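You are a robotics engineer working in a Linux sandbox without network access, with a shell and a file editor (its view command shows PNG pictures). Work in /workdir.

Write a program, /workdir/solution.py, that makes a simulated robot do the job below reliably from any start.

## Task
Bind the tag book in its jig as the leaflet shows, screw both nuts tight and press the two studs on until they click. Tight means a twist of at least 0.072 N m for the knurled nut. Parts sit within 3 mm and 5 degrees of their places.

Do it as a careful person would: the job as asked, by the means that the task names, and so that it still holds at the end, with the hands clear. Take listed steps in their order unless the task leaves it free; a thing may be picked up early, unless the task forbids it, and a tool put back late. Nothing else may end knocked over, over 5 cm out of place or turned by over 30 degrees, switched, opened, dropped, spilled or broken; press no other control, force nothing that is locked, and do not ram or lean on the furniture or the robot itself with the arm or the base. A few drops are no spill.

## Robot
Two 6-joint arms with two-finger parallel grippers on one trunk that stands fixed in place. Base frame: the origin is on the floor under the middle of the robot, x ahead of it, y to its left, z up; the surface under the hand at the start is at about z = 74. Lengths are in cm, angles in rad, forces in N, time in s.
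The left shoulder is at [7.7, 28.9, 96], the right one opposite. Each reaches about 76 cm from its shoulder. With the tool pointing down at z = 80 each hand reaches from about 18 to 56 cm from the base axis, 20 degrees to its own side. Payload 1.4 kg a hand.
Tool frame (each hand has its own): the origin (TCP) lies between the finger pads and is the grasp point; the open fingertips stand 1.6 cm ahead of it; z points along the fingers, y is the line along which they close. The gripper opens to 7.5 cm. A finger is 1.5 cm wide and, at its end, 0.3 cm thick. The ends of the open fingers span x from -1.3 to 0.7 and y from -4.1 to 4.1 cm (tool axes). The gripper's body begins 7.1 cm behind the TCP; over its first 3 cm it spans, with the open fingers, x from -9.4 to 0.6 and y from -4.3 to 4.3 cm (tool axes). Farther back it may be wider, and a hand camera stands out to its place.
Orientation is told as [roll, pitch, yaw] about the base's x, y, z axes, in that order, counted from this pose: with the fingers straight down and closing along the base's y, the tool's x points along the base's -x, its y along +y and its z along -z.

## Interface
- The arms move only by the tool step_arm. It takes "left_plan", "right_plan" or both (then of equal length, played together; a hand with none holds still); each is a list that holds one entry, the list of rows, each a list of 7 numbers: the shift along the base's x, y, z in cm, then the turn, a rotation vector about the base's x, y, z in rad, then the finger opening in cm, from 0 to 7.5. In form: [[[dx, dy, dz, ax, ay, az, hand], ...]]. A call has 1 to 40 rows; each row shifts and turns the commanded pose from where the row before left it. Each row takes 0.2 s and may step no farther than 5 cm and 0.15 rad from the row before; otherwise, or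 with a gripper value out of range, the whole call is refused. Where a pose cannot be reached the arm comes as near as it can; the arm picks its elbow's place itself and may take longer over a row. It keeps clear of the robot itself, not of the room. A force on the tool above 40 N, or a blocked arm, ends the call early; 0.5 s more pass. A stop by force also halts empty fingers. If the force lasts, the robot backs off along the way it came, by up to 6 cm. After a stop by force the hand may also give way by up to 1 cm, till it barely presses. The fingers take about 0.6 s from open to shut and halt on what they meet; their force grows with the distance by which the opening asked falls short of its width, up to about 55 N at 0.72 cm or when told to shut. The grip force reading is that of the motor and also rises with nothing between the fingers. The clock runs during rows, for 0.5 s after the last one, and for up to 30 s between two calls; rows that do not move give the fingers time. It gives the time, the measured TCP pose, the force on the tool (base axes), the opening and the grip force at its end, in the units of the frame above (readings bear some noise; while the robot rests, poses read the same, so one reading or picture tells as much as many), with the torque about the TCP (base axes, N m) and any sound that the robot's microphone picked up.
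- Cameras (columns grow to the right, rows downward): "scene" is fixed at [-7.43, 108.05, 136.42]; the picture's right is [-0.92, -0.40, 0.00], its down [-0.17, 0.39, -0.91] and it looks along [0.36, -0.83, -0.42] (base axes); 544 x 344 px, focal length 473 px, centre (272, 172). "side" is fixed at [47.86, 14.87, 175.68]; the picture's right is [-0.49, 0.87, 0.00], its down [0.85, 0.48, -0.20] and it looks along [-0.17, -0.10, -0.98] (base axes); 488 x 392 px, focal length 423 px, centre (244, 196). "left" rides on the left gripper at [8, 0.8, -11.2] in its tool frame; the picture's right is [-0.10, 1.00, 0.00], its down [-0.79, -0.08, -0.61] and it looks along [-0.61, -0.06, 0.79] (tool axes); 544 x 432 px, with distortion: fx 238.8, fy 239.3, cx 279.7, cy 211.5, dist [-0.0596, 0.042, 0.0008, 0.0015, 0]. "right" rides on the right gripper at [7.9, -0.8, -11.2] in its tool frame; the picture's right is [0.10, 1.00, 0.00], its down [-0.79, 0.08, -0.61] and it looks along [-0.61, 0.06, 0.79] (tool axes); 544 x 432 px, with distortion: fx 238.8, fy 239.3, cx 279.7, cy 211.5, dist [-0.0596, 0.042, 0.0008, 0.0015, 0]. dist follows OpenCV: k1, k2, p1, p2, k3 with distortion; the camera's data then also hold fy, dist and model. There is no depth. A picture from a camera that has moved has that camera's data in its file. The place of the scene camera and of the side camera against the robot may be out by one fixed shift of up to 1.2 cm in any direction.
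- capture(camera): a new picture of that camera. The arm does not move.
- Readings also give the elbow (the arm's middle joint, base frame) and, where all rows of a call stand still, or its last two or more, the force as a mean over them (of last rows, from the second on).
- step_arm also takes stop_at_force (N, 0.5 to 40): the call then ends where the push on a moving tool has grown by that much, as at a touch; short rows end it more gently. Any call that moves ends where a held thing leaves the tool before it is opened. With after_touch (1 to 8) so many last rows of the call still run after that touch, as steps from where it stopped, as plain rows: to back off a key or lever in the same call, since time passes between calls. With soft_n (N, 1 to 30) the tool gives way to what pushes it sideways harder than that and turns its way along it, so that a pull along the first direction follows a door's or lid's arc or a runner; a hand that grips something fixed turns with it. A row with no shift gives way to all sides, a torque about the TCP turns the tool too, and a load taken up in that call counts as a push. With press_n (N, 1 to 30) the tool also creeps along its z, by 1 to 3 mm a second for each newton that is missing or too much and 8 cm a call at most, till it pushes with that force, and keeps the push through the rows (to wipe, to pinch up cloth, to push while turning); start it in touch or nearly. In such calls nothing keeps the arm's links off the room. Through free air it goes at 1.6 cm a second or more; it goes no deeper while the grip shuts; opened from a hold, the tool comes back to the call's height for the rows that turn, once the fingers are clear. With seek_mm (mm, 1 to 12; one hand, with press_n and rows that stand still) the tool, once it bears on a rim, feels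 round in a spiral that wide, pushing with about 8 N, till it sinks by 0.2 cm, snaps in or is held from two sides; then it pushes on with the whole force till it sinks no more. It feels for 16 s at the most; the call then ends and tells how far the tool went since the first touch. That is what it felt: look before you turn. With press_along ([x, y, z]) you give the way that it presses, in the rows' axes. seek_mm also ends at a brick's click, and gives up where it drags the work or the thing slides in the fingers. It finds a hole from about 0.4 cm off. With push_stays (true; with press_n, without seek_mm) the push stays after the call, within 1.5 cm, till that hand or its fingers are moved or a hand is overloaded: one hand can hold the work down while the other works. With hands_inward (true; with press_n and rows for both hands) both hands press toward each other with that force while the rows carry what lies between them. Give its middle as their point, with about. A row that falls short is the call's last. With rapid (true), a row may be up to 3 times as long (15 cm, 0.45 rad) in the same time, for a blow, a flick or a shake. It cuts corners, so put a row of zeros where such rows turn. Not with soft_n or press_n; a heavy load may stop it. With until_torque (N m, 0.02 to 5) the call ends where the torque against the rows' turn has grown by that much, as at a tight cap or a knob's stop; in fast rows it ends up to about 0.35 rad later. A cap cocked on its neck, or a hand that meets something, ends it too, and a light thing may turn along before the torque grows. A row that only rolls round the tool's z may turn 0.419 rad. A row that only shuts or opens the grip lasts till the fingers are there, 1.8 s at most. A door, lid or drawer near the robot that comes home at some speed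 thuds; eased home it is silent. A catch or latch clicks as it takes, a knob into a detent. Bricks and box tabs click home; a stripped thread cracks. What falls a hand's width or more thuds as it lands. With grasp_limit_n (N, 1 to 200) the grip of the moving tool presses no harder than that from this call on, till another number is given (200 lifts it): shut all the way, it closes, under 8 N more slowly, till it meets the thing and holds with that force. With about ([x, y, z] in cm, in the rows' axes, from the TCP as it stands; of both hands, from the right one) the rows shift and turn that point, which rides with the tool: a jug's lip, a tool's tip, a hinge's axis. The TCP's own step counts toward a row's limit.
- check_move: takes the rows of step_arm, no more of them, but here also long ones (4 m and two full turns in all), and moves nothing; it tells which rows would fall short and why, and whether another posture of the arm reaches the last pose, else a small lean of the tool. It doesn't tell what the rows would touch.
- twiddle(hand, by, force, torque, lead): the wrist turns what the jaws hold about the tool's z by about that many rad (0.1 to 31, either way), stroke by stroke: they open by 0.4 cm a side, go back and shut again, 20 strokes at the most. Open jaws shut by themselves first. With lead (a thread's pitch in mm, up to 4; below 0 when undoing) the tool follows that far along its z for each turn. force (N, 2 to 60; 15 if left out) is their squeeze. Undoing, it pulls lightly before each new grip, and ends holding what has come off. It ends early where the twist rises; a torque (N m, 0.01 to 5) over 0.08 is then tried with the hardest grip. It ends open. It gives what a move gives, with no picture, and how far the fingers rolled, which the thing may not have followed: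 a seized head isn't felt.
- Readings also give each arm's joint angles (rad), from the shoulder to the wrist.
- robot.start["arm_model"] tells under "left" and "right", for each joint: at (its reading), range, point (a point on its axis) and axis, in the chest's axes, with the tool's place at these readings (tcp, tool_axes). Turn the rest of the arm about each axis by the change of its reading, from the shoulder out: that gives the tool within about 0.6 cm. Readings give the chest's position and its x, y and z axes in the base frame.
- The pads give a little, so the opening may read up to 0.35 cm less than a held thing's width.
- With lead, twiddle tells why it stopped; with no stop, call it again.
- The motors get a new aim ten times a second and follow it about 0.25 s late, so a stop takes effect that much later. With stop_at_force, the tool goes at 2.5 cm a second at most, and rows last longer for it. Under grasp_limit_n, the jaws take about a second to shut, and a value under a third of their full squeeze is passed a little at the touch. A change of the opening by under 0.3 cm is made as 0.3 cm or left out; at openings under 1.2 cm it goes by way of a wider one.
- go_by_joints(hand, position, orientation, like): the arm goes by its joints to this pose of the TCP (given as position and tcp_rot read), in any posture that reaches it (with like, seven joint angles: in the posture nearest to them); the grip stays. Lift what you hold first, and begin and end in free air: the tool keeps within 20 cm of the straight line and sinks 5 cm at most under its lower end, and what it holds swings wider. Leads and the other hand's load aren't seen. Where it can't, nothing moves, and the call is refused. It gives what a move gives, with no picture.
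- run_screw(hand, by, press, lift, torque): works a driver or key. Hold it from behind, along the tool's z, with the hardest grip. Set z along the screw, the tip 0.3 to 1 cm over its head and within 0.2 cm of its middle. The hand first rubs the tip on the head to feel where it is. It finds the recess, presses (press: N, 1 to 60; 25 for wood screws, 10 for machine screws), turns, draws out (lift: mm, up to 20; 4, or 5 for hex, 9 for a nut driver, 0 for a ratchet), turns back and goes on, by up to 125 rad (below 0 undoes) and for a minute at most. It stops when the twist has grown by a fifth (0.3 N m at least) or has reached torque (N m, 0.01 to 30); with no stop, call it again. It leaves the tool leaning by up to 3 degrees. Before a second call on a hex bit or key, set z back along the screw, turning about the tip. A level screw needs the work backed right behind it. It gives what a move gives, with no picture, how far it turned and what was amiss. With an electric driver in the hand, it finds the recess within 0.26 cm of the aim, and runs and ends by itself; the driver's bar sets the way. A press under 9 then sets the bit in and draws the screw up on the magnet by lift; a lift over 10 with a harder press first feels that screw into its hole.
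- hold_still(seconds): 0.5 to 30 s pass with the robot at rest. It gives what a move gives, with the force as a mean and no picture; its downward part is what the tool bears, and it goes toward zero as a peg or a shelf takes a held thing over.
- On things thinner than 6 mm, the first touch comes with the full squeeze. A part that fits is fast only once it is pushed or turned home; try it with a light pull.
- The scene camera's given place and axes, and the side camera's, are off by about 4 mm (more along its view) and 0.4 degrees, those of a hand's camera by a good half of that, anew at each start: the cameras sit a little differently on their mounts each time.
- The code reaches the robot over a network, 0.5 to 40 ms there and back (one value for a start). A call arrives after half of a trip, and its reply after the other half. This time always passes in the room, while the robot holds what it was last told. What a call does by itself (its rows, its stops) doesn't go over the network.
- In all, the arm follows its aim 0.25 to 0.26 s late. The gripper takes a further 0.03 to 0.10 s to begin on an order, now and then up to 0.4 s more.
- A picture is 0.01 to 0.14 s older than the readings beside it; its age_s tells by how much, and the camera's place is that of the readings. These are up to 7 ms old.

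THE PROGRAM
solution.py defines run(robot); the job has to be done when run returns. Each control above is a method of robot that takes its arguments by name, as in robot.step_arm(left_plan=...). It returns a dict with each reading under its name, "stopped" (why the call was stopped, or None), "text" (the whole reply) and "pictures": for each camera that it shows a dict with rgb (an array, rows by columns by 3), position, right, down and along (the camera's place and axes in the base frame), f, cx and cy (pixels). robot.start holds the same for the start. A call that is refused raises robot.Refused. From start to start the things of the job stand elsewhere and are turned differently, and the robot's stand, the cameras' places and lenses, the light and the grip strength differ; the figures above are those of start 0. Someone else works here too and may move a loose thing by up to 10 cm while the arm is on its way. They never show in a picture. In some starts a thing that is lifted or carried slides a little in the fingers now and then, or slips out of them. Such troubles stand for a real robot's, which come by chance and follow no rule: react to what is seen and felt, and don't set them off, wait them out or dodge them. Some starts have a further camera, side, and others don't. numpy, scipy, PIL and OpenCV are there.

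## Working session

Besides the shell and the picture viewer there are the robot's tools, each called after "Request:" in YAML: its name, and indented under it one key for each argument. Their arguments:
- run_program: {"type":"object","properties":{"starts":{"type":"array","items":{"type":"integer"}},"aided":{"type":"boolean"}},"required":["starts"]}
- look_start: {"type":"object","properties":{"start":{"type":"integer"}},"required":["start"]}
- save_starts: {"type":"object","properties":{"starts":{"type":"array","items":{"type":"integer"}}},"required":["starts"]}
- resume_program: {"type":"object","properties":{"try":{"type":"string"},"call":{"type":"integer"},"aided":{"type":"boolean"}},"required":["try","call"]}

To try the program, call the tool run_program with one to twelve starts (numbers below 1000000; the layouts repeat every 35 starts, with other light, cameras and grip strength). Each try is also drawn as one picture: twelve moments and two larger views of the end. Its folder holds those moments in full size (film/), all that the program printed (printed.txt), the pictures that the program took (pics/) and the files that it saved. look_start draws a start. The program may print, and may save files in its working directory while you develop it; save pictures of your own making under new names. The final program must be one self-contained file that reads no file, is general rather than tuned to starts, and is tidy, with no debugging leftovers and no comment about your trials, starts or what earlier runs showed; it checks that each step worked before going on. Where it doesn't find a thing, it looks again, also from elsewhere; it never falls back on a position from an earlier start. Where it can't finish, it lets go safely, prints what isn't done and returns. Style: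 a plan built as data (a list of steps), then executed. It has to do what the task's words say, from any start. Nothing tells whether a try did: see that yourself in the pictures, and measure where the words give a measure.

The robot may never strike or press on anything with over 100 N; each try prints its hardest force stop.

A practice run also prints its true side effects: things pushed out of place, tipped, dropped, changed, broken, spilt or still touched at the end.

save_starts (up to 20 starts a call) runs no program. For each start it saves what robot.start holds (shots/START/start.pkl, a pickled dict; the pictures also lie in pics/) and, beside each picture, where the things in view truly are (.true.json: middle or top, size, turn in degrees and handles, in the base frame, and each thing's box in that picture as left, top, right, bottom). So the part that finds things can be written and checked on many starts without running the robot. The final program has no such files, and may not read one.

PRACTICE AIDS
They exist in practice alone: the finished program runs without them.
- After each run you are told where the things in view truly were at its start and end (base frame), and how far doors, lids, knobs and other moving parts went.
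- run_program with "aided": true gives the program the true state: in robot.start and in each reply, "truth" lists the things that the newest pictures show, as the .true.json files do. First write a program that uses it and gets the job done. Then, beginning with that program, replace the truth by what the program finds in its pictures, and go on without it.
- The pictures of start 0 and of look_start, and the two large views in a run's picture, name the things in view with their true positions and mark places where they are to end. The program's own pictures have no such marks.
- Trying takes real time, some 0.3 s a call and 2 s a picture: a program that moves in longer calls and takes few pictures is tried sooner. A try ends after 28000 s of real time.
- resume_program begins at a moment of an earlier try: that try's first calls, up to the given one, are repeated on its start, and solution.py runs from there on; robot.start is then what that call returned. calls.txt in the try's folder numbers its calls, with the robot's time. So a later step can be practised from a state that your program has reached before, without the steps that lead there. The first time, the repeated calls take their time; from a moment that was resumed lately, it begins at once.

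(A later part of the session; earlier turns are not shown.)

```bash
cd /workdir && cat src/30_picture.py src/50_eye.py
```

```text
# ---------------------------------------------------------------- pictures

class Fit:
    """A shape's pose in the camera's frame, with how well the picture backs it."""

    def __init__(self, pose, information=np.zeros((6, 6)), backed=0.0, count=0):
        self.pose, self.information, self.backed, self.count = pose, information, backed, count


class Picture:
    """One picture of a hand camera."""

    def __init__(self, data):
        self.rgb = data["rgb"].astype(np.float32)
        self.height, self.width = self.rgb.shape[:2]
        self.focal = np.array([data["f"], data.get("fy", data["f"])])
        self.centre = np.array([data["cx"], data["cy"]]) - 0.5
        self.distortion = np.array(data.get("dist", np.zeros(5)), float)
        self.blind = np.zeros(self.rgb.shape[:2], np.uint8)
        smooth = cv2.GaussianBlur(self.rgb, (0, 0), 0.9)
        self.slopes = cv2.Sobel(smooth, -1, 1, 0) / 8, cv2.Sobel(smooth, -1, 0, 1) / 8

    def project(self, points):
        depth = np.maximum(points[..., 2], 0.5)
        x, y = points[..., 0] / depth, points[..., 1] / depth
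        k1, k2, p1, p2, k3 = self.distortion
        r = np.minimum(x * x + y * y, 3.0)
        gain = 1 + r * (k1 + r * (k2 + r * k3))
        return self.centre + self.focal * np.stack([x * gain + 2 * p1 * x * y + p2 * (r + 2 * x * x),
                                                    y * gain + p1 * (r + 2 * y * y) + 2 * p2 * x * y], -1)

    def rays(self, pixels):
        lens = np.array([[self.focal[0], 0, self.centre[0]], [0, self.focal[1], self.centre[1]], [0, 0, 1]])
        flat = cv2.undistortPoints(np.asarray(pixels, float).reshape(-1, 1, 2), lens, self.distortion)
        return np.c_[flat.reshape(-1, 2), np.ones(len(flat))]

    def sample(self, pixels, image=None):
        pixels = pixels.astype(np.float32)
        return cv2.remap(self.rgb if image is None else image, pixels[..., 0], pixels[..., 1], cv2.INTER_CUBIC,
                         borderMode=cv2.BORDER_REPLICATE)

    def blank_gripper(self, mount, opening):
        """Mark the pixels that the hand's own fingers and body cover."""
        finger = np.vstack([FINGER[4:], FINGER[:4]])
        for points in [GRIPPER_BODY] + [finger_points(part, opening, side) for side in (-1, 1)
                                        for part in (finger[[0, 1, 2, 3, 4, 9, 10]],
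                                                     np.vstack([FINGER[[1, 2, 8, 10]], FINGER_ROOT]))]:
            pixels = self.project(carry(inverse(mount), points))
            cv2.fillConvexPoly(self.blind, cv2.convexHull(np.round(pixels).astype(np.int32)), 1)
        self.blind = cv2.dilate(self.blind, cv2.getStructuringElement(cv2.MORPH_ELLIPSE, (7, 7)))

    def shows(self, pixels, border=4):
        column, row = np.round(pixels).astype(int).T
        inside = (column >= border) & (column < self.width - border) & (row >= border) & (row < self.height - border)
        return inside & (self.blind[row * inside, column * inside] == 0)

    def outline(self, shape, pose, others=()):
        """The shape's visible edge points, their pixels and the normals of the edges there."""
        edges = shape.edges(inverse(pose)[:3, 3], self.focal[0])
        points = carry(pose, edges[:, :3])
        pixels = self.project(points)
        seen = self.shows(pixels) & (points[:, 2] > 2)
        for other, its_pose in others:
            back = inverse(its_pose)
            seen &= ~other.hides(carry(back, points), back[:3, 3], 0.12)
        along = self.project(points + 0.01 * edges[:, 3:] @ pose[:3, :3].T) - pixels
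        return edges[seen, :3], pixels[seen], unit(along[seen])[:, ::-1] * [1, -1]

    def align(self, shape, pose, others, reach):
        """Slide the outline over the picture; gives the best mean edge strength and the pose there."""
        points, pixels, normals = self.outline(shape, pose, others)
        if len(points) < 12:
            return 0.0, pose
        every = max(1, len(points) // 200)
        pixels, normals = pixels[::every], normals[::every]
        shifts = np.mgrid[-reach:reach + 1, -reach:reach + 1].reshape(2, -1).T
        column, row = np.moveaxis(np.round(pixels).astype(int) + shifts[:, None], -1, 0)
        column, row = np.clip(column, 0, self.width - 1), np.clip(row, 0, self.height - 1)
        across = self.slopes[0][row, column] * normals[:, :1] + self.slopes[1][row, column] * normals[:, 1:]
        strength = np.sqrt((across ** 2).sum(-1))
        scores = (strength / (strength + 6) * (1 - self.blind[row, column])).mean(1)
        scores *= 1 - 0.08 * (shifts ** 2).sum(1) / max(reach, 1) ** 2
        best = scores.argmax()
        depth = carry(pose, points)[:, 2].mean()
        return scores[best], shifted(pose, np.r_[shifts[best] * depth / self.focal, 0])

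    def edge_offsets(self, pixels, normals, reach):
        """How far along each normal the nearest clear edge lies, and whether there is one."""
        steps = np.arange(-reach - 1, reach + 1.01, 0.5)
        track = pixels[:, None] + steps[:, None] * normals[:, None]
        aside = 0.7 * normals[:, None, ::-1] * [1, -1]
        profile = (self.sample(track) + self.sample(track + aside) + self.sample(track - aside)) / 3
        slope = np.linalg.norm(profile[:, 2:] - profile[:, :-2], axis=2)
        before, here, after = slope[:, :-2], slope[:, 1:-1], slope[:, 2:]
        steps = steps[2:-2]
        worth = (here >= before) * (here >= after) * here / (here + 12) * np.exp(-0.5 * (steps / reach) ** 2)
        best = np.arange(len(pixels)), worth.argmax(1)
        fine = 0.25 * (before[best] - after[best]) / np.minimum(before[best] - 2 * here[best] + after[best], -1e-6)
        return steps[best[1]] + np.clip(fine, -0.5, 0.5), (worth[best] > 0) & (here[best] > 6)

    def fit(self, shape, guess, spread, others=(), start=None, reaches=(4, 3, 2.5, 2, 2, 1.5, 1.5)):
        """Refine a pose on the picture's edges. spread: how far the guess may be out, along and about its axes."""
        pose = guess if start is None else start
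        prior = np.diag(1 / np.square(spread))
        result = Fit(pose)
        for reach in reaches:
            points, pixels, normals = self.outline(shape, pose, others)
            if len(points) < 12:
                return Fit(pose)
            offsets, clear = self.edge_offsets(pixels, normals, reach)
            rates = np.stack([((self.project(carry(pose @ nudge(1e-4 * axis), points)) - pixels) * normals).sum(1)
                              for axis in np.eye(6)], 1) / 1e-4
            astray, step = twist_of(inverse(guess) @ pose), np.zeros(6)
            for scale in (reach / 2, reach / 4, reach / 5):
                weights = clear / (1 + ((offsets - rates @ step) / scale) ** 2) ** 2 / EDGE_NOISE ** 2
                information = rates.T @ (weights[:, None] * rates)
                step = np.linalg.solve(information + prior, rates.T @ (weights * offsets) - prior @ astray)
            pose = pose @ nudge(step)
            good = clear & (np.abs(offsets - rates @ step) < 0.6)
            result = Fit(pose, information, good.mean(), int(good.sum()))
        return result


EDGE_NOISE = 0.6        # px; covers the errors that neighbouring samples share


# ---------------------------------------------------------------- hand cameras

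def camera_pose(data):
    axes = np.transpose([data["right"], data["down"], data["along"]])
    return frame(data["position"], Rotation.from_matrix(axes).as_matrix())


class Eye:
    """A hand's camera. Its true place on the hand comes from where it sees the fingers."""

    def __init__(self, arm):
        self.arm = arm
        data = arm.robot.start["pictures"][arm.side]
        self.mount = self.drawn = inverse(arm.pose) @ camera_pose(data)

    def capture(self):
        return Picture(self.arm.robot.capture(camera=self.arm.side)["pictures"][self.arm.side])

    def find_mount(self, picture):
        fingers, guess = Fingers(self.arm.opening), inverse(self.drawn)
        start = picture.align(fingers, guess, (), 12)[1]
        fit = picture.fit(fingers, guess, [0.25, 0.25, 0.25, 0.004, 0.004, 0.004], start=start)
        self.mount = inverse(fit.pose)
        return fit.backed

    def look(self):
        picture = self.capture()
        picture.blank_gripper(self.mount, self.arm.opening)
        picture.camera, picture.links = self.arm.pose @ self.mount, self.arm.links
        return picture

    def calibrate(self, views, jig):
        """Find the errors of the joint readings from fits of the level jig, seen from several sides."""
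        arm = self.arm
        floor = np.diag([0.05, 0.05, 0.05, 0.003, 0.003, 0.003]) ** 2
        whiten = [np.linalg.cholesky(np.linalg.inv(np.linalg.inv(fit.information + np.eye(6)) + floor)).T
                  for _, fit in views]

        def misfit(values):
            place = upright(values[6:9], values[9])
            seen = [weights @ twist_of(inverse(arm.forward(links + values[:6]) @ self.mount @ fit.pose) @ place)
                    for weights, (links, fit) in zip(whiten, views)]
            return np.r_[np.ravel(seen), values[:6] / [0.006, 0.01, 0.01, 0.04, 0.04, 0.04], (values[8] - PLATE) / 0.2]

        best = least_squares(misfit, np.r_[arm.offsets, jig[:3, 3], yaw_of(jig)], loss="soft_l1", f_scale=2)
        arm.offsets = best.x[:6]
        return upright(best.x[6:9], best.x[9]), np.sqrt(np.mean(best.fun ** 2))


TABLE = 74.0
PLATE = TABLE + 1.4
```

```bash
cd /workdir && cat src/40_arm.py
```

```text
# ---------------------------------------------------------------- arms

MOVING = [0, 1, 3, 4, 5, 6]                                 # the joints that exist, out of the seven readings
FRICTION = np.array([5, 25, 11, 10, 13, 8]) * 1e-3         # how far its aim must lead a joint to move it
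BACKLASH = np.array([27, 5, 0, 0, 5, 10]) * 1e-4             # how far a link trails its motor
SPARE = np.array([0.1, 0.1, 0.33, 0.09, 0.1, 0.07])         # kept free at the ends of each joint's range
STIFFNESS = np.array([100, 100, 100, 7, 7, 7])              # N m per rad of lead
FINEST = np.array([1, 1, 1, 1, 1.2, 3]) * 1e-3              # smaller turns are left out
WRIST, LIFT_AND_WRIST = [3, 4, 5], [1, 3, 4, 5]
OPEN = 7.5


class Interrupted(Exception):
    """A move ended early, or what was expected is not there."""


class Arm:
    """One arm, steered joint by joint so that friction and the errors of its readings can be allowed for."""

    def __init__(self, robot, side):
        self.robot, self.side = robot, side
        model = robot.start["arm_model"][side]
        chest = frame(robot.start["chest position"], np.array(robot.start["chest axes"]).T)
        self.zero, self.limits = np.array(model["at"])[MOVING], np.array(model["range"])[MOVING].T
        self.points = carry(chest, np.array(model["point"])[MOVING])
        self.axes = unit(np.array(model["axis"])[MOVING] @ chest[:3, :3].T)
        self.rest = chest @ frame(model["tcp"], Rotation.from_matrix(np.array(model["tool_axes"]).T).as_matrix())
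        self.offsets = np.zeros(6)                          # true joint angles less their readings
        self.links = np.array(robot.start[side + "_joint angles"])[MOVING]      # the readings, less backlash
        self.lead = np.c_[np.zeros(6), FRICTION]            # per joint: middle and half width of its dead band
        self.doubt = np.array([np.diag([f, 0.25 * f]) ** 2 for f in FRICTION])
        self.read(robot.start)
        self.aim, self.grip = self.joints.copy(), OPEN

    def forward(self, angles, rates=False):
        link, axes, points = np.eye(4), [], []
        for axis, point, angle in zip(self.axes, self.points, angles - self.zero):
            axes.append(link[:3, :3] @ axis)
            points.append(carry(link, point))
            turn = rotation(angle * axis)
            link = link @ frame(point - turn @ point, turn)
        pose = link @ self.rest
        return (pose, np.vstack([np.cross(axes, pose[:3, 3] - points).T, np.transpose(axes)])) if rates else pose

    def solve(self, pose, near=None):
        """Joint angles for a pose, or None."""
        angles = np.array([self.zero[0], 0.8, 1.2, 1.0, 1.57, 0.0] if near is None else near)
        weights = np.array([1, 1, 1, 20, 20, 20])
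        for _ in range(40):
            reached, rates = self.forward(angles, True)
            error, rates = difference(pose, reached) * weights, rates * weights[:, None]
            if np.linalg.norm(error) < 1e-3:
                return angles
            step = np.linalg.solve(rates.T @ rates + 0.2 * np.eye(6), rates.T @ error)
            angles = angles + step * min(1, 0.4 / np.abs(step).max())
            angles[2] = max(angles[2], 0.2)
        return None

    def room(self, *poses):
        """The least angle that any joint has to spare at these poses; negative if one is out of reach."""
        least, angles = np.inf, None
        for pose in poses:
            angles = self.solve(pose, angles)
            if angles is None:
                return -1.0
            read = angles - self.offsets
            least = min(least, (np.minimum(read - self.limits[0], self.limits[1] - read) - SPARE).min())
        return least

    def read(self, reply):
        """Take in a reply; its pose sharpens its coarse joint readings."""
        pose = frame(reply[self.side + "_position"],
                     Rotation.from_euler("xyz", reply[self.side + "_tcp_rot"]).as_matrix() @ DOWN)
        coarse = np.array(reply[self.side + "_joint angles"])[MOVING]
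        reached, rates = self.forward(coarse, True)
        weights = np.array([0.1, 0.1, 0.1, 1, 1, 1])
        rates, error = rates * weights[:, None], difference(pose, reached) * weights
        self.joints = coarse + np.linalg.solve(rates.T @ rates + np.eye(6), rates.T @ error)
        self.links = np.clip(self.links, self.joints - BACKLASH, self.joints + BACKLASH)
        self.reply, self.opening = reply, reply[self.side + "_opening"]

    @property
    def angles(self):
        return self.links + self.offsets

    @property
    def pose(self):
        return self.forward(self.angles)

    def send(self, aims, grip=None, still=1, **options):
        """Command these motor angles one row after the other."""
        self.grip = self.grip if grip is None else grip
        poses, rows = [self.forward(aim) for aim in [self.aim, *aims]], []
        for before, after in zip(poses, poses[1:]):
            step = difference(after, before)
            count = int(max(np.linalg.norm(step[:3]) / 4.9, np.linalg.norm(step[3:]) / 0.147)) + 1
            rows += [[*map(float, step / count), self.grip]] * count
        rows += [[0, 0, 0, 0, 0, 0, self.grip]] * still
        self.aim = aims[-1] if len(aims) else self.aim
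        for first in range(0, len(rows), 40):
            self.read(self.robot.step_arm(**{self.side + "_plan": [rows[first:first + 40]]}, **options))
            if self.reply["stopped"]:
                self.aim = self.joints
                raise Interrupted(f"the {self.side} arm stopped: {self.reply['stopped']}")

    def follow(self, path, grip=None, still=1, free=True, **options):
        """Lead the joints through these true angles. A move in free air also teaches their friction."""
        began, way, aims = self.joints, np.zeros(6), []
        last = self.angles
        for angles in path:
            moves = np.abs(angles - last) > 4e-4
            way, last = np.where(moves, np.sign(angles - last), way), np.where(moves, angles, last)
            led = angles - self.offsets + self.lead[:, 0] + way * (self.lead[:, 1] + BACKLASH)
            aims.append(np.where(way, led, self.aim))
        self.send(aims, grip, still, **options)
        if free:
            self.learn(way, self.joints - began)

    def learn(self, way, moved):
        self.doubt[:, 0, 0] += (0.001 + 0.02 * min(np.linalg.norm(moved), 0.5)) ** 2
        for joint in np.flatnonzero(way * moved > 0.003):
            rates = np.array([1, way[joint]])
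            surprise = self.aim[joint] - self.joints[joint] - rates @ self.lead[joint]
            gain = self.doubt[joint] @ rates / (rates @ self.doubt[joint] @ rates + 0.003 ** 2)
            self.lead[joint] += gain * surprise
            self.doubt[joint] -= np.outer(gain, rates @ self.doubt[joint])
        self.lead[:, 1] = np.clip(self.lead[:, 1], 0.4 * FRICTION, 1.8 * FRICTION)

    def reach(self, pose, near=None):
        angles = self.solve(pose, near)
        if angles is None:
            raise Interrupted(f"the {self.side} arm cannot reach {pose[:3, 3].round()}")
        return angles

    def shares(self, pose, turn, speed):
        """Shares of the way for each row of a move that starts and ends gently."""
        distance = np.linalg.norm(pose[:3, 3] - self.pose[:3, 3])
        count = int(1.5 * max(distance / speed, turn / 0.13)) + 2
        return (1 - np.cos(np.linspace(0, np.pi, count + 1)[1:])) / 2

    def slide(self, pose, speed=1.5, **options):
        """Move the tool along a straight line."""
        began, path = self.pose, [self.angles]
        for share in self.shares(pose, np.linalg.norm(difference(pose, began)[3:]), speed):
            path.append(self.reach(between(began, pose, share), path[-1]))
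        self.follow(path[1:], **options)

    def swing(self, pose, speed=4.0, **options):
        """Move far by the joints, while the tool's height changes evenly."""
        first, last, path = self.angles, self.reach(pose), []
        low, high = self.pose[2, 3], pose[2, 3]
        for share in self.shares(pose, np.abs(last - first).max(), speed):
            angles = first + share * (last - first)
            passed = self.forward(angles)
            level = self.solve(shifted(passed, (low + share * (high - low) - passed[2, 3]) * Z), angles)
            path.append(angles if level is None else level)
        self.follow(path, **options)

    def fine_steps(self, pose, joints, height=0.5):
        """The turns of these joints that best take the tool to a pose; its tilt gives way."""
        weights = np.array([1, 1, height, 0.5, 0.5, 5])
        reached, rates = self.forward(self.angles, True)
        steps = np.zeros(6)
        steps[joints] = np.linalg.lstsq((rates * weights[:, None])[:, joints], difference(pose, reached) * weights,
                                        rcond=None)[0]
        return steps

    def creep(self, pose, joints, height=0.5, free=True):
        self.step_by(self.fine_steps(pose, joints, height), free)

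    def step_by(self, steps, free=True):
        """One short step of the joints. Each is first loaded almost to where it starts to move."""
        steps = steps * (np.abs(steps) > FINEST)
        way, began = np.sign(steps), self.joints
        loaded = (self.aim - self.joints - self.lead[:, 0]) * way
        primed = self.aim + way * np.maximum(0, 0.8 * self.lead[:, 1] - loaded)
        self.send([(self.aim + primed) / 2, primed, primed + 0.4 * steps, primed + 0.8 * steps], still=2)
        if free:
            self.learn(way, self.joints - began)

    def settle(self, pose, within=0.05, height=0.1, tries=8):
        """Creep up on a pose with the joints that move most finely."""
        for _ in range(tries):
            error = difference(pose, self.pose)
            level = abs(error[2]) < height
            if level and np.linalg.norm(error[[0, 1, 5]] * [1, 1, 4]) < within:
                return
            self.creep(pose, WRIST, 0) if level else self.creep(pose, LIFT_AND_WRIST)

    def leads_for(self, force):
        """How far their aims must lead the joints for the tool to push with this force."""
        return self.forward(self.angles, True)[1][:3].T @ force / 100 / STIFFNESS

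    def borne(self):
        """The downward push that the lifting joint has beyond its friction."""
        return (self.aim[1] - self.joints[1] - self.lead[1].sum()) / self.leads_for(-Z)[1]

    def sink(self, pose, push=2.5):
        """Lower the tool to a pose in short steps that keep to its line. False if something bears it before."""
        for _ in range(30):
            gap = self.pose[2, 3] - pose[2, 3]
            if gap < 0.05:
                return True
            if self.borne() > push:
                break
            self.creep(shifted(pose, max(0, gap - 0.25) * Z), LIFT_AND_WRIST, free=False)
        return False

    def bearing(self, pose, push):
        """Aims that press straight down with this push and draw the wrist toward the line through the pose."""
        aim = self.joints + self.lead[:, 0] + self.leads_for(-push * Z) + self.fine_steps(pose, WRIST, 0)
        aim[1] += self.lead[1, 1]
        return aim

    def rub(self, pose, heading, push, side):
        """Bear down and rub once to and fro across the line through the pose."""
        middle = self.bearing(pose, push)
        stroke = self.leads_for(side * np.array([np.cos(heading), np.sin(heading), 0])) * [0, 0, 0, 1, 1, 1]
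        stroke += FRICTION * np.tanh(stroke / 0.01)
        self.send([middle + share * stroke for share in (0.5, 1, 1, 0, -0.5, -1, -1, 0)])

    def relax(self):
        """Take the load off all joints."""
        self.send([self.joints + self.lead[:, 0]], still=0)

    def landing(self, height):
        """Where the tool comes to this height if the lifting joint alone moves."""
        reached, rates = self.forward(self.angles, True)
        return self.forward(self.angles + np.eye(6)[1] * (height - reached[2, 3]) / rates[2, 1])

    def take_aim(self, pose, within=0.035, tries=10):
        """Turn the wrist till the lifting joint alone would land the tool on a pose. Gives the miss that is left."""
        for left in range(tries, -1, -1):
            miss = np.linalg.norm(difference(pose, self.landing(pose[2, 3]))[[0, 1, 5]] * [1, 1, 2])
            if miss < within * (2 - left / tries) or not left:
                return miss
            self.step_by(self.fine_steps(pose, LIFT_AND_WRIST, 1) * [0, 0, 0, 1, 1, 1])

    def hoist(self, height):
        """Raise or lower the tool by the lifting joint alone; the other joints rest on their friction."""
        reached, rates = self.forward(self.angles, True)
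        step = (height - reached[2, 3]) / rates[2, 1]
        rest = self.joints + self.lead[:, 0]
        loaded = rest + np.eye(6)[1] * np.sign(step) * self.lead[1, 1]
        shares = np.linspace(0, 1, 2 + int(abs(step) / 0.003))
        self.send([loaded + np.eye(6)[1] * share * step for share in shares], still=2)
```

```bash
cd /workdir && cat exp/dev.py exp/p1.py exp/p2.py
```

```text
# ---------------------------------------------------------------- dev only
import pickle, traceback
np.set_printoptions(linewidth=200, suppress=True, precision=2)
LOG = []
def note(kind, **data): LOG.append(dict(kind=kind, **data))
class Tap:
    def __init__(s, robot): s.robot, s.start, s.Refused, s.n = robot, robot.start, robot.Refused, 0
    def __getattr__(s, name):
        f = getattr(s.robot, name)
        def call(**kw):
            r = f(**kw); s.n += 1
            note('call', n=s.n, name=name, kw=kw, r={k: v for k, v in r.items() if k != 'pictures'},
                 cams={c: {k: v for k, v in p.items() if k != 'rgb'} for c, p in r.get('pictures', {}).items()})
            return r
        return call
def run(robot):
    tap = Tap(robot)
    note('start', r={k: v for k, v in robot.start.items() if k != 'pictures'})
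    try: main(tap)
    except Exception: print(traceback.format_exc()[-900:])
    finally: pickle.dump(LOG, open('log.pkl', 'wb'))
rad=np.radians
U=np.array([10,10,10,1e3,1e3,1e3])
PAD=np.array([(x,0,z) for x in np.arange(-2.5,0.65,0.1) for z in np.arange(-0.45,1.6,0.1) if x>-0.5-(1.55-z)*0.85])
def pinch(yaw,tilt,low,top):
    axes=attitude(yaw,tilt); pad=PAD@axes.T; lift=low-pad[:,2].min()
    mid=pad[pad[:,2]+lift<top].mean(0)
    return frame([-mid[0],-mid[1],lift],axes)
def level(T): return upright(T[:3,3],yaw_of(T))
def see(P,shape,T,others=(),reach=20,spread=[2,2,2,.08,.08,.08],yaws=(-.04,0,.04)):
    g=inverse(P.camera)@T; others=[(s,inverse(P.camera)@p) for s,p in others]
    st=max((P.align(shape,g@upright([0,0,0],y),others,reach) for y in yaws),key=lambda t:t[0])[1]
    f=P.fit(shape,g,spread,others,start=st,reaches=(6,5,4,3,2.5,2,2,1.5,1.5) if reach>10 else (3,2.5,2,2,1.5,1.5))
    note('fit',n=P.n,shape=[k for k,v in globals().items() if v is shape][0],pose=f.pose,guess=g,backed=f.backed,others=[([k for k,v in globals().items() if v is s][0],p) for s,p in others],mount=P.mount,opening=P.opening,camera=P.camera)
    return P.camera@f.pose,f
_look=Eye.look
def look(self):
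    P=_look(self); P.n=self.arm.robot.n; P.mount=self.mount; P.opening=self.arm.opening; return P
Eye.look=look
def tru(robot,name,k=0):
    L=sorted([t for t in robot.start['truth'] if name in t['name']],key=lambda t:-t['centre'][1]); t=L[k]
    yaw=rad(t['yaw']+90); off=0 if t['size'][0]<3 else 5.3
    return upright([t['centre'][0],t['centre'][1],t['foot_top_z'][0]],yaw)@frame([0,off,0])
def setup(robot,side):
    A=Arm(robot,side); E=Eye(A); E.find_mount(Picture(robot.start['pictures'][side]))
    J=shifted(tru(robot,'binding jig'),[0,0,1.4]); views=[]; c=carry(J,[0,-5,0]); s=1 if side=='left' else -1
    for yaw,tilt,d in ((0,-20,[-1,2*s,13]),(-45*s,-25,[-2,3*s,12]),(-85*s,-30,[-2,5*s,12])):
        G=frame(c+d,attitude(rad(yaw),rad(tilt)))
        while A.room(G)<0: G=shifted(G,unit(A.points[0]-G[:3,3])*[1,1,0])
        A.swing(G); P=E.look(); T,f=see(P,JIG,J); views.append((P.links,f))
        J,rms=E.calibrate(views,J)
    print(side,'cal',rms.round(2),A.offsets*1e3,J[:3,3],[round(f.backed,2) for _,f in views])
    return A,E,J
def rise(A,z): A.slide(shifted(A.pose,(z-A.pose[2,3])*Z),speed=2.5)
def pick(A,E,shape,T,yaw,tilt,low,top,limit=None,opening=7.5,off=np.eye(4)):
    g=off@pinch(yaw,tilt,low,top)
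    A.swing(shifted(T@g,[0,0,9]),grip=opening); A.slide(shifted(T@g,[0,0,3]))
    T2,f=see(E.look(),shape,T,reach=12,spread=[1,1,.3,.01,.01,.1]); T=level(T2)
    A.slide(shifted(T@g,[0,0,.8])); A.settle(shifted(T@g,[0,0,.8]),0.1,0.3,4); A.slide(shifted(T@g,[0,0,-.2*(low==0)]),speed=.5,free=low!=0)
    if low!=0: A.settle(T@g,0.1,0.1,4)
    P=E.look(); T2,f=see(P,shape,T,reach=4,spread=[.3,.3,.3,.01,.01,.03],yaws=(0,)); print(' at grasp',(difference(level(T2)@g,A.pose)*U).round(1),round(f.backed,2))
    before=A.pose; A.send([],grip=0,still=5,**({'grasp_limit_n':limit} if limit else {}))
    held=inverse(A.pose)@level(T2); rise(A,A.pose[2,3]+9)
    T3,f=see(E.look(),shape,A.pose@held,reach=6,spread=[.2,.2,.2,.05,.02,.02],yaws=(0,)); h2=inverse(A.pose)@T3; print(' held',(twist_of(inverse(held)@h2)*U).round(1),round(f.backed,2),A.opening)
    return h2
def hover(A,E,J,shape,held,stack,seat,err=(0,0)):
    hov=frame([err[0],err[1],POST_TOP+.45])
    A.swing(shifted(J@hov@inverse(held),[0,0,3])); A.slide(J@hov@inverse(held))
    for k in range(4):
        P=E.look(); T,f=see(P,shape,A.pose@held,reach=3,spread=[.1,.1,.1,.03,.02,.02],yaws=(0,)); held=inverse(A.pose)@T
        J2,g=see(P,JIG,J,[(shape,T)]+[(s,J@p) for s,p in stack],reach=8,spread=[.5,.5,.5,.02,.02,.02],yaws=(0,))
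        e=twist_of(inverse(J2@hov)@T); J=J2
        if np.hypot(*e[:2])<0.06 and abs(e[5])<.015: break
        A.settle(J@hov@inverse(held),0.04,0.15)
    print('  hover',k,(e*U).round(1),'%.2f %.2f'%(f.backed,g.backed)); return J,held
def work(A,G,ok,now,n=14):
    A.sink(G); print('  down',now(),end='')
    for k in range(n):
        if A.pose[2,3]<G[2,3]+ok: print(' rubs',k,now()); return
        A.rub(G,np.pi/4+k*1.18,1.5+.1*k,1+.08*k)
    print(now()); raise Interrupted('stuck')
def thread(A,E,J,shape,held,stack,seat):
    J,held=hover(A,E,J,shape,held,stack,seat)
    at=lambda z:J@frame([0,0,z])@inverse(held)
    now=lambda:(twist_of(inverse(J)@A.pose@held)*U-[0,0,POST_TOP*10,0,0,0]).round(1)
    work(A,at(POST_TOP-.5),.22,now)
    if seat<POST_TOP-1.2: work(A,at(POST_TOP-1.4),.25,now)
    if seat+.3<POST_TOP-1.4:
        A.slide(at(seat+.3),speed=.6,free=False); print('  low',now(),round((seat+.3-POST_TOP)*10),A.reply['left_ft_force'])
        if now()[2]>(seat+.9-POST_TOP)*10: raise Interrupted('stuck low')
    A.relax(); A.send([],grip=7.5,still=4); rise(A,J[2,3]+10); E.look(); return J
def put(A,E,held,T):
    G=T@inverse(held); A.swing(shifted(G,[0,0,8])); A.slide(shifted(G,[0,0,1])); A.slide(shifted(G,[0,0,-.1]),speed=.4,free=False)
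    print('  put',(difference(A.pose,G)*U).round(1)); A.relax(); A.send([],grip=7.5,still=4); rise(A,86)
def park(A): A.swing(frame([32,35 if A.side=='left' else -35,92],attitude(0,0)))
def state(**kw):
    note('state',n=kw['A'].robot.n,**{k:({a:b for a,b in v.__dict__.items() if a not in('robot','arm')} if isinstance(v,(Arm,Eye)) else v) for k,v in kw.items()})
def restore(robot,run,k=-1):
    import glob
    S=[e for e in pickle.load(open(glob.glob('/workdir/runs/%s*/log.pkl'%run)[0],'rb')) if e['kind']=='state'][k]; out={}
    for a,e in (('A','E'),('B','F')):
        A=Arm.__new__(Arm); A.__dict__.update(S[a]); A.robot=robot; E=Eye.__new__(Eye); E.__dict__.update(S[e]); E.arm=A; out[a]=A; out[e]=E
    globals()['KEPT']=S
    return out['A'],out['E'],out['B'],out['F'],S['J'],S['JB']
def where(P,shape,T,reach=10,spread=[1,1,.1],others=()):
    T2,f=see(P,shape,T,others,reach=reach,spread=[*spread,.002,.002,.002],yaws=(0,)); return T2,f
def pickround(A,E,shape,T,yaw,tilt,low,top,opening=4.5,limit=None):
    g=pinch(yaw,tilt,low,top)
    A.swing(shifted(T@g,[0,0,9]),grip=opening); A.slide(shifted(T@g,[0,0,3]))
    T,f=where(E.look(),shape,T,reach=18); T=frame(T[:3,3])
    A.slide(shifted(T@g,[0,0,.8])); A.settle(shifted(T@g,[0,0,.8]),0.1,0.3,4); A.slide(T@g,speed=.5); A.settle(T@g,0.07,0.07,5)
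    T,f=where(E.look(),shape,T,reach=4,spread=[.3,.3,.1]); T=frame(T[:3,3]); print(' at grasp',(difference(T@g,A.pose)*U).round(1),round(f.backed,2),T[:3,3])
    A.send([],grip=0,still=5,**({'grasp_limit_n':limit} if limit else {}))
    held=inverse(A.pose)@T; held[1,3]=0; rise(A,A.pose[2,3]+9)
    T3,f=where(E.look(),shape,A.pose@held,reach=3,spread=[.2,.2,.05]); h2=inverse(A.pose)@T3; print(' held',(twist_of(inverse(held)@h2)*U).round(1),round(f.backed,2),A.opening,A.reply[A.side+'_grasp_force'])
    return h2
def said(A):
    r=A.reply; return ' '.join(l for l in r['text'].split('\n') if 'sound' in l.lower() or 'click' in l.lower() or 'crack' in l.lower() or 'hear' in l.lower())
def told(robot,E,name):
    r=robot.capture(camera=E.arm.side); return [(t['centre'],t['foot_top_z'],t['yaw'],t['tilt']) for t in r.get('truth',[]) if name in t['name']]
TOPC=frame([0,0,4.5])
def arc(A,first,centre,angle,push=0,step=.08,**kw):
    n=int(abs(angle)/step*1.3)+2; path=[A.angles]
    for s in (1-np.cos(np.linspace(0,np.pi,n+1)[1:]))/2:
        path.append(A.reach(frame(centre)@upright([0,0,0],s*angle)@frame(-centre)@first,path[-1]))
    way=np.zeros(6); last=A.angles; aims=[]
    for q in path[1:]:
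        mv=np.abs(q-last)>4e-4; way,last=np.where(mv,np.sign(q-last),way),np.where(mv,q,last)
        ff=A.forward(q,True)[1][:3].T@(-push*Z)/100/STIFFNESS
        aims.append(q-A.offsets+A.lead[:,0]+way*(A.lead[:,1]+BACKLASH)+ff)
    A.send(aims,**kw); return (A.aim-A.joints-A.lead[:,0]-way*A.lead[:,1]-ff)*1e3
def tell(robot,E):
    r=robot.capture(camera=E.arm.side); T=r.get('truth',[])
    return [(t['centre'],t['yaw'],t['tilt']) for t in T if t['name']=='back cover' or (t['name']=='knurled nut' and t['centre'][2]>78)]
```

```bash
cd /workdir && cat tools/lib.py tools/r4.py tools/r3.py tools/sf.py tools/mont.py tools/tr.py tools/col.py; for f in exp/x5.py exp/x12.py exp/x13.py exp/x11.py; do echo "## $f"; cat $f; done; ls shots runs | head -80
```

```text
import glob,pickle,json,sys
for f in sorted(glob.glob('/workdir/src/[0-8]*.py')): exec(compile(open(f).read(),f,'exec'))
np.set_printoptions(linewidth=200,suppress=True,precision=3)
def start(s): return pickle.load(open(f'/workdir/shots/{s}/start.pkl','rb'))
def truth(s):
    T={}
    for f in glob.glob(f'/workdir/shots/{s}/pics/*.true.json'):
        for t in json.load(open(f))['things']: T[(t['name'],tuple(t['centre']))]=t
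    return list(T.values())
def campose(p): return frame(p['position'],Rotation.from_matrix(np.array([p['right'],p['down'],p['along']]).T).as_matrix())
def toolpose(r,h): return frame(r[h+'_position'],Rotation.from_euler('xyz',r[h+'_tcp_rot']).as_matrix()@DOWN)
def overlay(pic,items,box=None,s=4):
    box=box or (0,0,pic.width,pic.height)
    im=pic.rgb.copy(); im[pic.blind>0]+=[25,0,0]
    im=cv2.resize(np.clip(im,0,255).astype(np.uint8)[box[1]:box[3],box[0]:box[2],::-1],None,fx=s,fy=s,interpolation=cv2.INTER_CUBIC)
    for k,it in enumerate(items):
        uv=it if isinstance(it,np.ndarray) else pic.outline(*it)[1]
        for u in uv: cv2.circle(im,tuple(np.round((u-box[:2]+0.5)*s-0.5).astype(int).tolist()),1,[(0,255,0),(255,0,255),(255,255,0),(0,0,255)][k%4],-1)
    return im
def grid(ims,cols,out):
    H=max(i.shape[0] for i in ims);W=max(i.shape[1] for i in ims)
    ims=[cv2.copyMakeBorder(i,0,H-i.shape[0],0,W-i.shape[1],0) for i in ims]
    while len(ims)%cols: ims.append(ims[0]*0)
    cv2.imwrite(out,np.vstack([np.hstack(ims[i:i+cols]) for i in range(0,len(ims),cols)]))
class Fake:
    def __init__(s,st): s.start=st
def log(run): return pickle.load(open(glob.glob(f'/workdir/runs/{run}*/log.pkl')[0],'rb'))
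def pictures(run,L=None):
    """call number -> Picture"""
    L=L or log(run); d=glob.glob(f'/workdir/runs/{run}*/')[0]; out={}
    caps=[e for e in L if e['kind']=='call' and e['name']=='capture']
    fs=sorted(f for f in glob.glob(d+'pics/*.png') if not f.split('/')[-1].startswith('000'))
    fs.sort(key=lambda f:int(f.split('/')[-1].split('_')[0]))
    fs=fs[len(fs)-len(caps):]
    return {e['n']:(f,e['cams'][e['kw']['camera']]) for e,f in zip(caps,fs)}
def load(pic,mount=None,opening=None):
    P=Picture(dict(pic[1],rgb=cv2.imread(pic[0])[:,:,::-1].copy()))
    if mount is not None: P.blank_gripper(mount,opening)
    return P
def showfit(pics,e,s=4,half=90):
    P=load(pics[e['n']],e['mount'],e['opening']); it=(globals()[e['shape']],e['pose'],[(globals()[a],b) for a,b in e['others']])
    uv=P.outline(*it)[1]; c=((uv.min(0)+uv.max(0))/2).astype(int) if len(uv) else np.array([272,216]); c=np.clip(c,half,[P.width-half,P.height-half])
    im=overlay(P,[it],(c[0]-half,c[1]-half,c[0]+half,c[1]+half),s)[::-1,::-1].copy()
    cv2.putText(im,'%d %s %.2f'%(e['n'],e['shape'],e['backed']),(3,16),0,0.55,(0,0,255),2); return im
from lib import *
exec(open('../exp/p1.py').read().split('def level')[0])
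st=start(0); A=Arm(Fake(st),'left'); B=Arm(Fake(st),'right')
FL=[(-90,-20),(-90,-25),(-90,-30),(90,20),(90,25),(90,30),(-90,-35),(-90,-40),(90,35),(-90,-45),(-90,-10),(-90,0),(90,10),(90,0)]
for s in range(35):
    T=truth(s); j=[t['centre'][:2] for t in T if t['name'] in('binding jig','back cover')]
    if not j:
        m=np.mean([t['centre'][:2] for t in T if 'tray' in t['name']],0); j=[[round((m[0]+3.5-42)/5)*5+42,round((m[1]-1)/5)*5+1 if s!=6 else 6]]
    jx,jy=j[0]
    if jx<52: continue
    J=frame([jx,jy+5.3,75.4]); out=[]
    def ok(arm,c,T,off=0): g=frame([0,off,0])@pinch(rad(c[0]),rad(c[1]),0,.5); return arm.room(T@g,shifted(T@g,[0,0,8]))>0
    ins=[c for c in FL if ok(A,c,J)]
    for t in sorted(T,key=lambda t:t['name']):
        n=t['name']
        if not any(k in n for k in('spacer bar','pink','gold','cream','teal','nut','stud')): continue
        P=upright([*t['centre'][:2],t['foot_top_z'][0]],rad(t['yaw']+90))@frame([0,0 if t['size'][0]<3 else 5.3,0]); left=P[1,3]>jy; arm=A if left else B
        if 'nut' in n or 'stud' in n:
            r=np.arctan2(*(P[:3,3]-arm.points[0])[1::-1]); c=[tl for tl in(-10,-15,-20,-25,-30,-35,-40,-45) if ok(arm,(np.degrees(r),tl),frame(P[:3,3]))]; out.append('%s%s'%(n[0],c[0] if c else '!!'))
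        elif left: c=[c for c in ins if ok(A,c,P)]; c2=[c for c in FL if ok(A,c,P)]; out.append('%s%s'%(n[:2],c[0][1] if c else '!!%s'%c2))
        else:
            off=0 if 'spacer' in n else -5; R=frame([jx-12,jy+5.3,74]); c=[(-y,tl) for y,tl in FL if ok(B,(-y,tl),P,off) and ok(B,(-y,tl),R,off)]; out.append('R%s%s'%(n[:2],c[0][1] if c else '!!'))
    print(s,jx,jy,'ins',[c[1] for c in ins][:4],*out)
from lib import *
exec(open('../exp/p1.py').read().split('def level')[0])
st=start(0); A=Arm(Fake(st),'left')
for jx,jy in ((47,-9),(52,-9),(52,-4),(52,1),(57,-4),(57,1),(57,6),(57,11)):
    out=[]
    for yaw,tilt in ((-90,-20),(-90,-30),(-90,-40),(-90,-50),(90,10),(90,20),(90,25),(90,30),(90,35)):
        g=pinch(rad(yaw),rad(tilt),0,.5); q=[A.solve(frame([jx,jy+5.3,z])@g) for z in (75.8,82,84.5)]
        out.append('%3d:%s'%(tilt,' -- -- --  ' if any(x is None for x in q) else '%.2f %5.2f'%(max(x[2] for x in q),A.room(*[frame([jx,jy+5.3,z])@g for z in (75.8,82,84.5)]))))
    print(jx,jy,' |'.join(out))
for s in range(35):
    T={}
    for t in truth(s): T.setdefault(t['name'],[]).append(t)
    if 'binding jig' in T: j=np.array(T['binding jig'][0]['centre'][:2])
    elif 'back cover' in T: j=np.array(T['back cover'][0]['centre'][:2])
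    else: j=None
    def edge(t,sg,x):
        c=np.array(t['centre'][:2]); a=np.radians(t['yaw']+90); n=np.array([-np.sin(a),np.cos(a)])*sg
        return c[1]+(12.5-(x-c[0])*n[0])/n[1]
    if j is None: print(s,'?',[(k,v[0]['centre'][:2]) for k,v in T.items() if 'tray' in k]); continue
    print(s,j,[round(edge(T[n][0],sg,j[0]+d)-j[1],1) for n,sg in (('page tray',-1),('cover tray',1)) for d in(-16,-8) if n in T],end=' ; ')
from lib import *
# sf.py run shape|- scale half cols idx...
L=log(sys.argv[1]); pics=pictures(sys.argv[1],L); F=[e for e in L if e['kind']=='fit' and sys.argv[2] in ('-',e['shape'])]
print(len(F)); grid([showfit(pics,F[int(i)],float(sys.argv[3]),int(sys.argv[4])) for i in sys.argv[6:]],int(sys.argv[5]),'../v/a.png')
import sys,cv2,numpy as np
# usage: mont.py out cols scale [crop x0,y0,x1,y1|-] [rot] files...
out,cols,sc,crop=sys.argv[1],int(sys.argv[2]),float(sys.argv[3]),sys.argv[4]
fs=sys.argv[5:]
rot=fs[0]=='rot'
if rot: fs=fs[1:]
ims=[]
for f in fs:
    im=cv2.imread(f)
    if crop!='-':
        x0,y0,x1,y1=map(int,crop.split(',')); im=im[y0:y1,x0:x1]
    if rot: im=im[::-1,::-1]
    im=cv2.resize(im,None,fx=sc,fy=sc,interpolation=cv2.INTER_CUBIC if sc>1 else cv2.INTER_AREA)
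    cv2.putText(im,f.split('/')[-1][:-4],(3,14),0,0.5,(0,0,255),1); ims.append(im)
H=max(i.shape[0] for i in ims);W=max(i.shape[1] for i in ims)
ims=[cv2.copyMakeBorder(i,0,H-i.shape[0],0,W-i.shape[1],0) for i in ims]
while len(ims)%cols: ims.append(ims[0]*0)
cv2.imwrite(out,np.vstack([np.hstack(ims[i:i+cols]) for i in range(0,len(ims),cols)]))
from lib import *
# tr.py run side from to : per-call trace of the read pose
L=log(sys.argv[1]); h=sys.argv[2]; last=None
for e in L:
    if e['kind']=='call' and e['name']!='capture' and int(sys.argv[3])<=e['n']<=int(sys.argv[4]):
        r=e['r']; p=np.array(r[h+'_position']); q=np.array(r[h+'_joint angles'])[MOVING]
        rows=np.array(e['kw'].get(h+'_plan',[[[0]*7]])[0])
        print(e['n'],e['name'][:4],len(rows),'cmd',(rows[:,:3].sum(0)*10).round(1),'d',None if last is None else ((p-last[0])*10).round(1),None if last is None else ((q-last[1])*1e3).round(0),'F',r[h+'_ft_force'],'T',r[h+'_ft_torque'],r[h+'_opening'],r['stopped'] or '',r.get('sound','')); last=p,q
from lib import *
def tints(rgb):
    l=np.log(np.maximum(rgb,0)+8); return np.stack([l[...,0]-l[...,1],l[...,2]-l[...,1],l.mean(-1)],-1)
out={}
for s in range(35):
    st=start(s)
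    for h in('left','right'):
        A=Arm(Fake(st),h); E=Eye(A); P=Picture(st['pictures'][h]); E.find_mount(P); P.blank_gripper(E.mount,A.opening); cam=A.pose@E.mount
        xs,ys=np.mgrid[28:64:.5,-48:48:.5]; pix=P.project(carry(inverse(cam),np.stack([xs,ys,0*xs+74],-1))); ok=P.shows(pix.reshape(-1,2)); t=tints(P.sample(pix)).reshape(-1,3)[ok]
        ref=np.median(t[t[:,2]>np.median(t[:,2])],0); out.setdefault('table',[]).append(ref)
        for th in json.load(open(f'/workdir/shots/{s}/pics/000_{h}.true.json'))['things']:
            n=th['name']; S={'sp':SPACER,'te':COVER,'kn':NUT,'re':ROSE,'bl':JEWEL,'bi':JIG}.get(n[:2],PAGE if n.endswith('page') else None)
            if S is None or 'size' not in th or 'box' not in th: continue
            T=upright([*th['centre'][:2],75.4 if S is JIG else th['foot_top_z'][0]],np.radians(th['yaw']+90))@frame([0,0 if th['size'][0]<3 else 5.3,0])
            g=inverse(cam)@T; b=np.array(th['box'],float); c=P.project(carry(inverse(cam),[th['centre']]))[0]; g=shifted(g,np.r_[((b[:2]+b[2:])/2-c)*g[2,3]/239,0])
            f=P.fit(S,g,[1,1,2,.05,.05,.05] if th['size'][1]>3 else [1,1,.3,.005,.005,.005],start=P.align(S,g,(),4)[1])
            if f.backed<.7 or f.count<.6*len(Picture.outline(Picture(st['pictures'][h]),S,f.pose)[0]): continue
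            def face(x,y,z,nm):
                xs,ys=np.meshgrid(np.linspace(*x,9),np.linspace(*y,9)); px=P.project(carry(f.pose,np.stack([xs,ys,0*xs+z],-1))); ok=P.shows(px.reshape(-1,2))
                if ok.mean()>.5: out.setdefault(nm,[]).append(np.median(tints(P.sample(px)).reshape(-1,3)[ok],0)-ref)
            if S is JIG: face((-2.3,2.3),(-8,-1),.4,'back'); face((-4.2,-3.7),(-12,2),0,'plate')
            elif S in(PAGE,COVER): face((-2.4,2.4),(-8,.5),.3,n); face((-3.9,-3.5),(-8,.5),-.9,'floor'); S is PAGE and face((-.6,.6),(-9.7,-8.5),1.04,'button')
            elif S is SPACER: face((-2.3,2.3),(-.4,.4),.8,n)
            else: face((-.4,.4),(-.4,.4),1.1,n)
for k,v in out.items(): v=np.array(v); print('%-18s'%k,len(v),np.median(v,0).round(2),v.std(0).round(2),v.min(0).round(2),v.max(0).round(2))
## exp/x5.py
def main(robot):
    A=Arm(robot,'left'); park(A); B,F,JB=setup(robot,'right'); park(B)
    class S: pass
    old=Arm.__init__; Arm.__init__=lambda s,r,side: s.__dict__.update(A.__dict__)
    ei=Eye.__init__
    def e2(s,arm):
        s.arm=arm; s.mount=s.drawn=inverse(Arm_start.pose)@camera_pose(robot.start['pictures']['left'])
    Arm_start=Arm.__new__(Arm); old(Arm_start,robot,'left'); Eye.__init__=e2
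    A,E,J=setup(robot,'left'); stack=[]; seat=SHEET
    for name,k,shape,h,relay in (('spacer',0,SPACER,BAR,0),('pink',0,PAGE,SHEET,0),('spacer',1,SPACER,BAR,0),('cream',0,PAGE,SHEET,1),('spacer',2,SPACER,BAR,1),('gold',0,PAGE,SHEET,0),('spacer',3,SPACER,BAR,1),('teal',0,COVER,SHEET,1)):
        print(name,robot.n); T=tru(robot,name,k); low=.2 if h==BAR else -.2
        if relay:
            park(A); off=frame([0,0 if h==BAR else -5,0]); spot=frame([-12,0 if h==SHEET else -4,-1.4])
            held=pick(B,F,shape,T,rad(90),rad(-20),low,h,off=off); put(B,F,held,JB@spot@frame([0,0,max(0,-low)])); park(B); T=J@spot; low=max(low,0)
        held=pick(A,E,shape,T,rad(-90),rad(-20),low,h)
        J=thread(A,E,J,shape,held,stack,seat)
        stack.append((shape,frame([0,0,seat]))); seat+=h
        state(A=A,E=E,B=B,F=F,J=J,JB=JB)
## exp/x12.py
def main(robot):
    A,E,B,F,J,JB=restore(robot,'019',13); C,held=KEPT['C'],KEPT['held']; top=POST_TOP-4.5; own=inverse(held); y=KEPT['y']
    def at(z,yaw): return frame(carry(C,[-POST_X,0,z]),rotation(yaw*Z))@own
    now=lambda:((carry(inverse(C),(A.pose@held)[:3,3])-[-POST_X,0,top])*10).round(1)
    c=carry(C,[-POST_X,0,0]); z=top-.8
    A.send([],grip=2.6,still=3); y=rad(10); A.slide(at(z,y)); A.settle(at(z,y),.05,.05); A.send([],grip=0,still=5,grasp_limit_n=200); print(now(),A.reply['left_grasp_force'])
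    for k in range(32):
        d=rad(-8 if k<4 else -2.5); first=at(z,y); y+=d
        q=A.reach(at(z,y),A.angles); way=np.sign(q-A.reach(first,A.angles)); ff=A.leads_for(-1.5*Z)
        aim=q-A.offsets+A.lead[:,0]+way*(A.lead[:,1]+BACKLASH)+ff; A.send([(A.aim+aim)/2,aim],still=2)
        r=robot.capture(camera='left'); t=[t for t in r['truth'] if t['name']=='knurled nut' and t['centre'][2]>78][0]; bc=[t for t in r['truth'] if t['name']=='back cover'][0]
        print(round(np.degrees(y)),'%.1f'%np.degrees(yaw_of(A.pose@held)),now(),((q-A.angles)*1e3).round()[3:],A.reply['left_ft_torque'][2],said(A),t['yaw'],bc['centre'][2],bc['yaw'])
## exp/x13.py
def main(robot):
    A,E,B,F,J,JB=restore(robot,'019',11); C,held=KEPT['C'],KEPT['held']; top=POST_TOP-4.5; own=inverse(held); y=KEPT['y']
    def at(z,yaw): return frame(carry(C,[-POST_X,0,z]),rotation(yaw*Z))@own
    now=lambda:((carry(inverse(C),(A.pose@held)[:3,3])-[-POST_X,0,top])*10).round(1)
    c=carry(C,[-POST_X,0,0]); z=top-.8
    for k in range(6):
        A.relax(); A.send([],grip=2.6,still=3); arc(A,at(z,y),c,rad(25)-y,step=.14); y=rad(25); A.settle(at(z,y),.08,.1,3); A.send([],grip=0,still=5,grasp_limit_n=35)
        try: lag=arc(A,at(z,y),c,rad(-100),push=1.5,step=.1,until_torque=.06); why=''
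        except Interrupted as e: why=str(e)[21:]
        y=yaw_of(A.pose@held); print(k,round(np.degrees(y)),now(),A.reply['left_ft_torque'][2],A.reply['left_grasp_force'],why,said(A),tell(robot,E))
    A.relax(); A.send([],grip=4,still=3); rise(A,88); state(A=A,E=E,B=B,F=F,J=J,JB=JB,C=C)
    held=pickround(A,E,ROSE,frame([53.72,32.02,74.58]),rad(0),rad(-30),.2,.9,opening=5,limit=200); own=inverse(held); y0=rad(-25)
    def at(z): return frame(carry(C,[0,MIDDLE_PIN,z]),rotation(y0*Z))@own
    now=lambda:((carry(inverse(C),(A.pose@held)[:3,3])-[0,MIDDLE_PIN,PIN_TOP])*10).round(1)
    A.swing(at(4)); A.slide(at(PIN_TOP+.4))
    for k in range(3):
        P=E.look(); T,f=where(P,ROSE,A.pose@held,reach=2,spread=[.1,.1,.05]); held=inverse(A.pose)@T; own=inverse(held)
        C,g=see(P,COVER,C,[(ROSE,T)],reach=6,spread=[.5,.5,.3,.02,.02,.03],yaws=(0,))
        A.take_aim(at(PIN_TOP)); A.hoist(at(PIN_TOP-.5)[2,3]); print('peck',now(),'%.2f %.2f'%(f.backed,g.backed),said(A))
        if now()[2]<-1.5: break
        held=inverse(A.pose)@shifted(A.pose@held,unit(T[:3,3]-P.camera[:3,3])*now()[2]/10/.45); own=inverse(held)
        A.hoist(at(PIN_TOP+.5)[2,3])
    state(A=A,E=E,B=B,F=F,J=J,JB=JB,C=C,held=held)
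    for f in (3,5,8,11,14,17,20,24):
        aim=A.bearing(at(SHEET),f); A.send([(A.aim+aim)/2,aim],still=3); print(f,now(),A.reply['left_ft_force'],said(A))
    A.relax(); A.send([],grip=5,still=3); rise(A,86); E.look()
## exp/x11.py
def main(robot):
    A,E,B,F,J,JB=restore(robot,'018'); C,held=KEPT['C'],KEPT['held']; top=POST_TOP-4.5; own=inverse(held); y=KEPT['y']
    def at(z,yaw): return frame(carry(C,[-POST_X,0,z]),rotation(yaw*Z))@own
    now=lambda:((carry(inverse(C),(A.pose@held)[:3,3])-[-POST_X,0,top])*10).round(1)
    c=carry(C,[-POST_X,0,0]); z=top-.75
    for k in range(22):
        d=rad(-85)-y; lag=arc(A,at(z,y),c,d,push=1.5,step=.12); y+=d; a=now(); tq=A.reply['left_ft_torque'][2]; s=said(A)
        A.relax(); A.send([],grip=2.6,still=3); arc(A,at(z,y),c,rad(120),step=.14); y+=rad(120); b=now()
        r=robot.capture(camera='left'); t=[t for t in r['truth'] if t['name']=='knurled nut' and t['centre'][2]>78][0]; bc=[t for t in r['truth'] if t['name']=='back cover'][0]
        print(k,a,lag.round()[3:],tq,s,b,t['centre'],t['foot_top_z'],t['yaw'],bc['centre'],bc['yaw'])
        A.send([],grip=0,still=4,grasp_limit_n=15)
        state(A=A,E=E,B=B,F=F,J=J,JB=JB,C=C,held=held,z=z,y=y)
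runs:
003_start2
004_start0
005_start0
006_start0
006_start10
006_start11
007_start0
008_start0
009_start0
010_start0
011_start0
012_start0
013_start0
014_start0
015_start0
016_start0
017_start0
018_start0
019_start0
020_start0
021_start0

shots:
0
1
10
11
12
13
14
15
16
17
18
19
2
20
21
22
23
24
25
26
27
28
29
3
30
31
32
33
34
4
5
6
7
8
9
```

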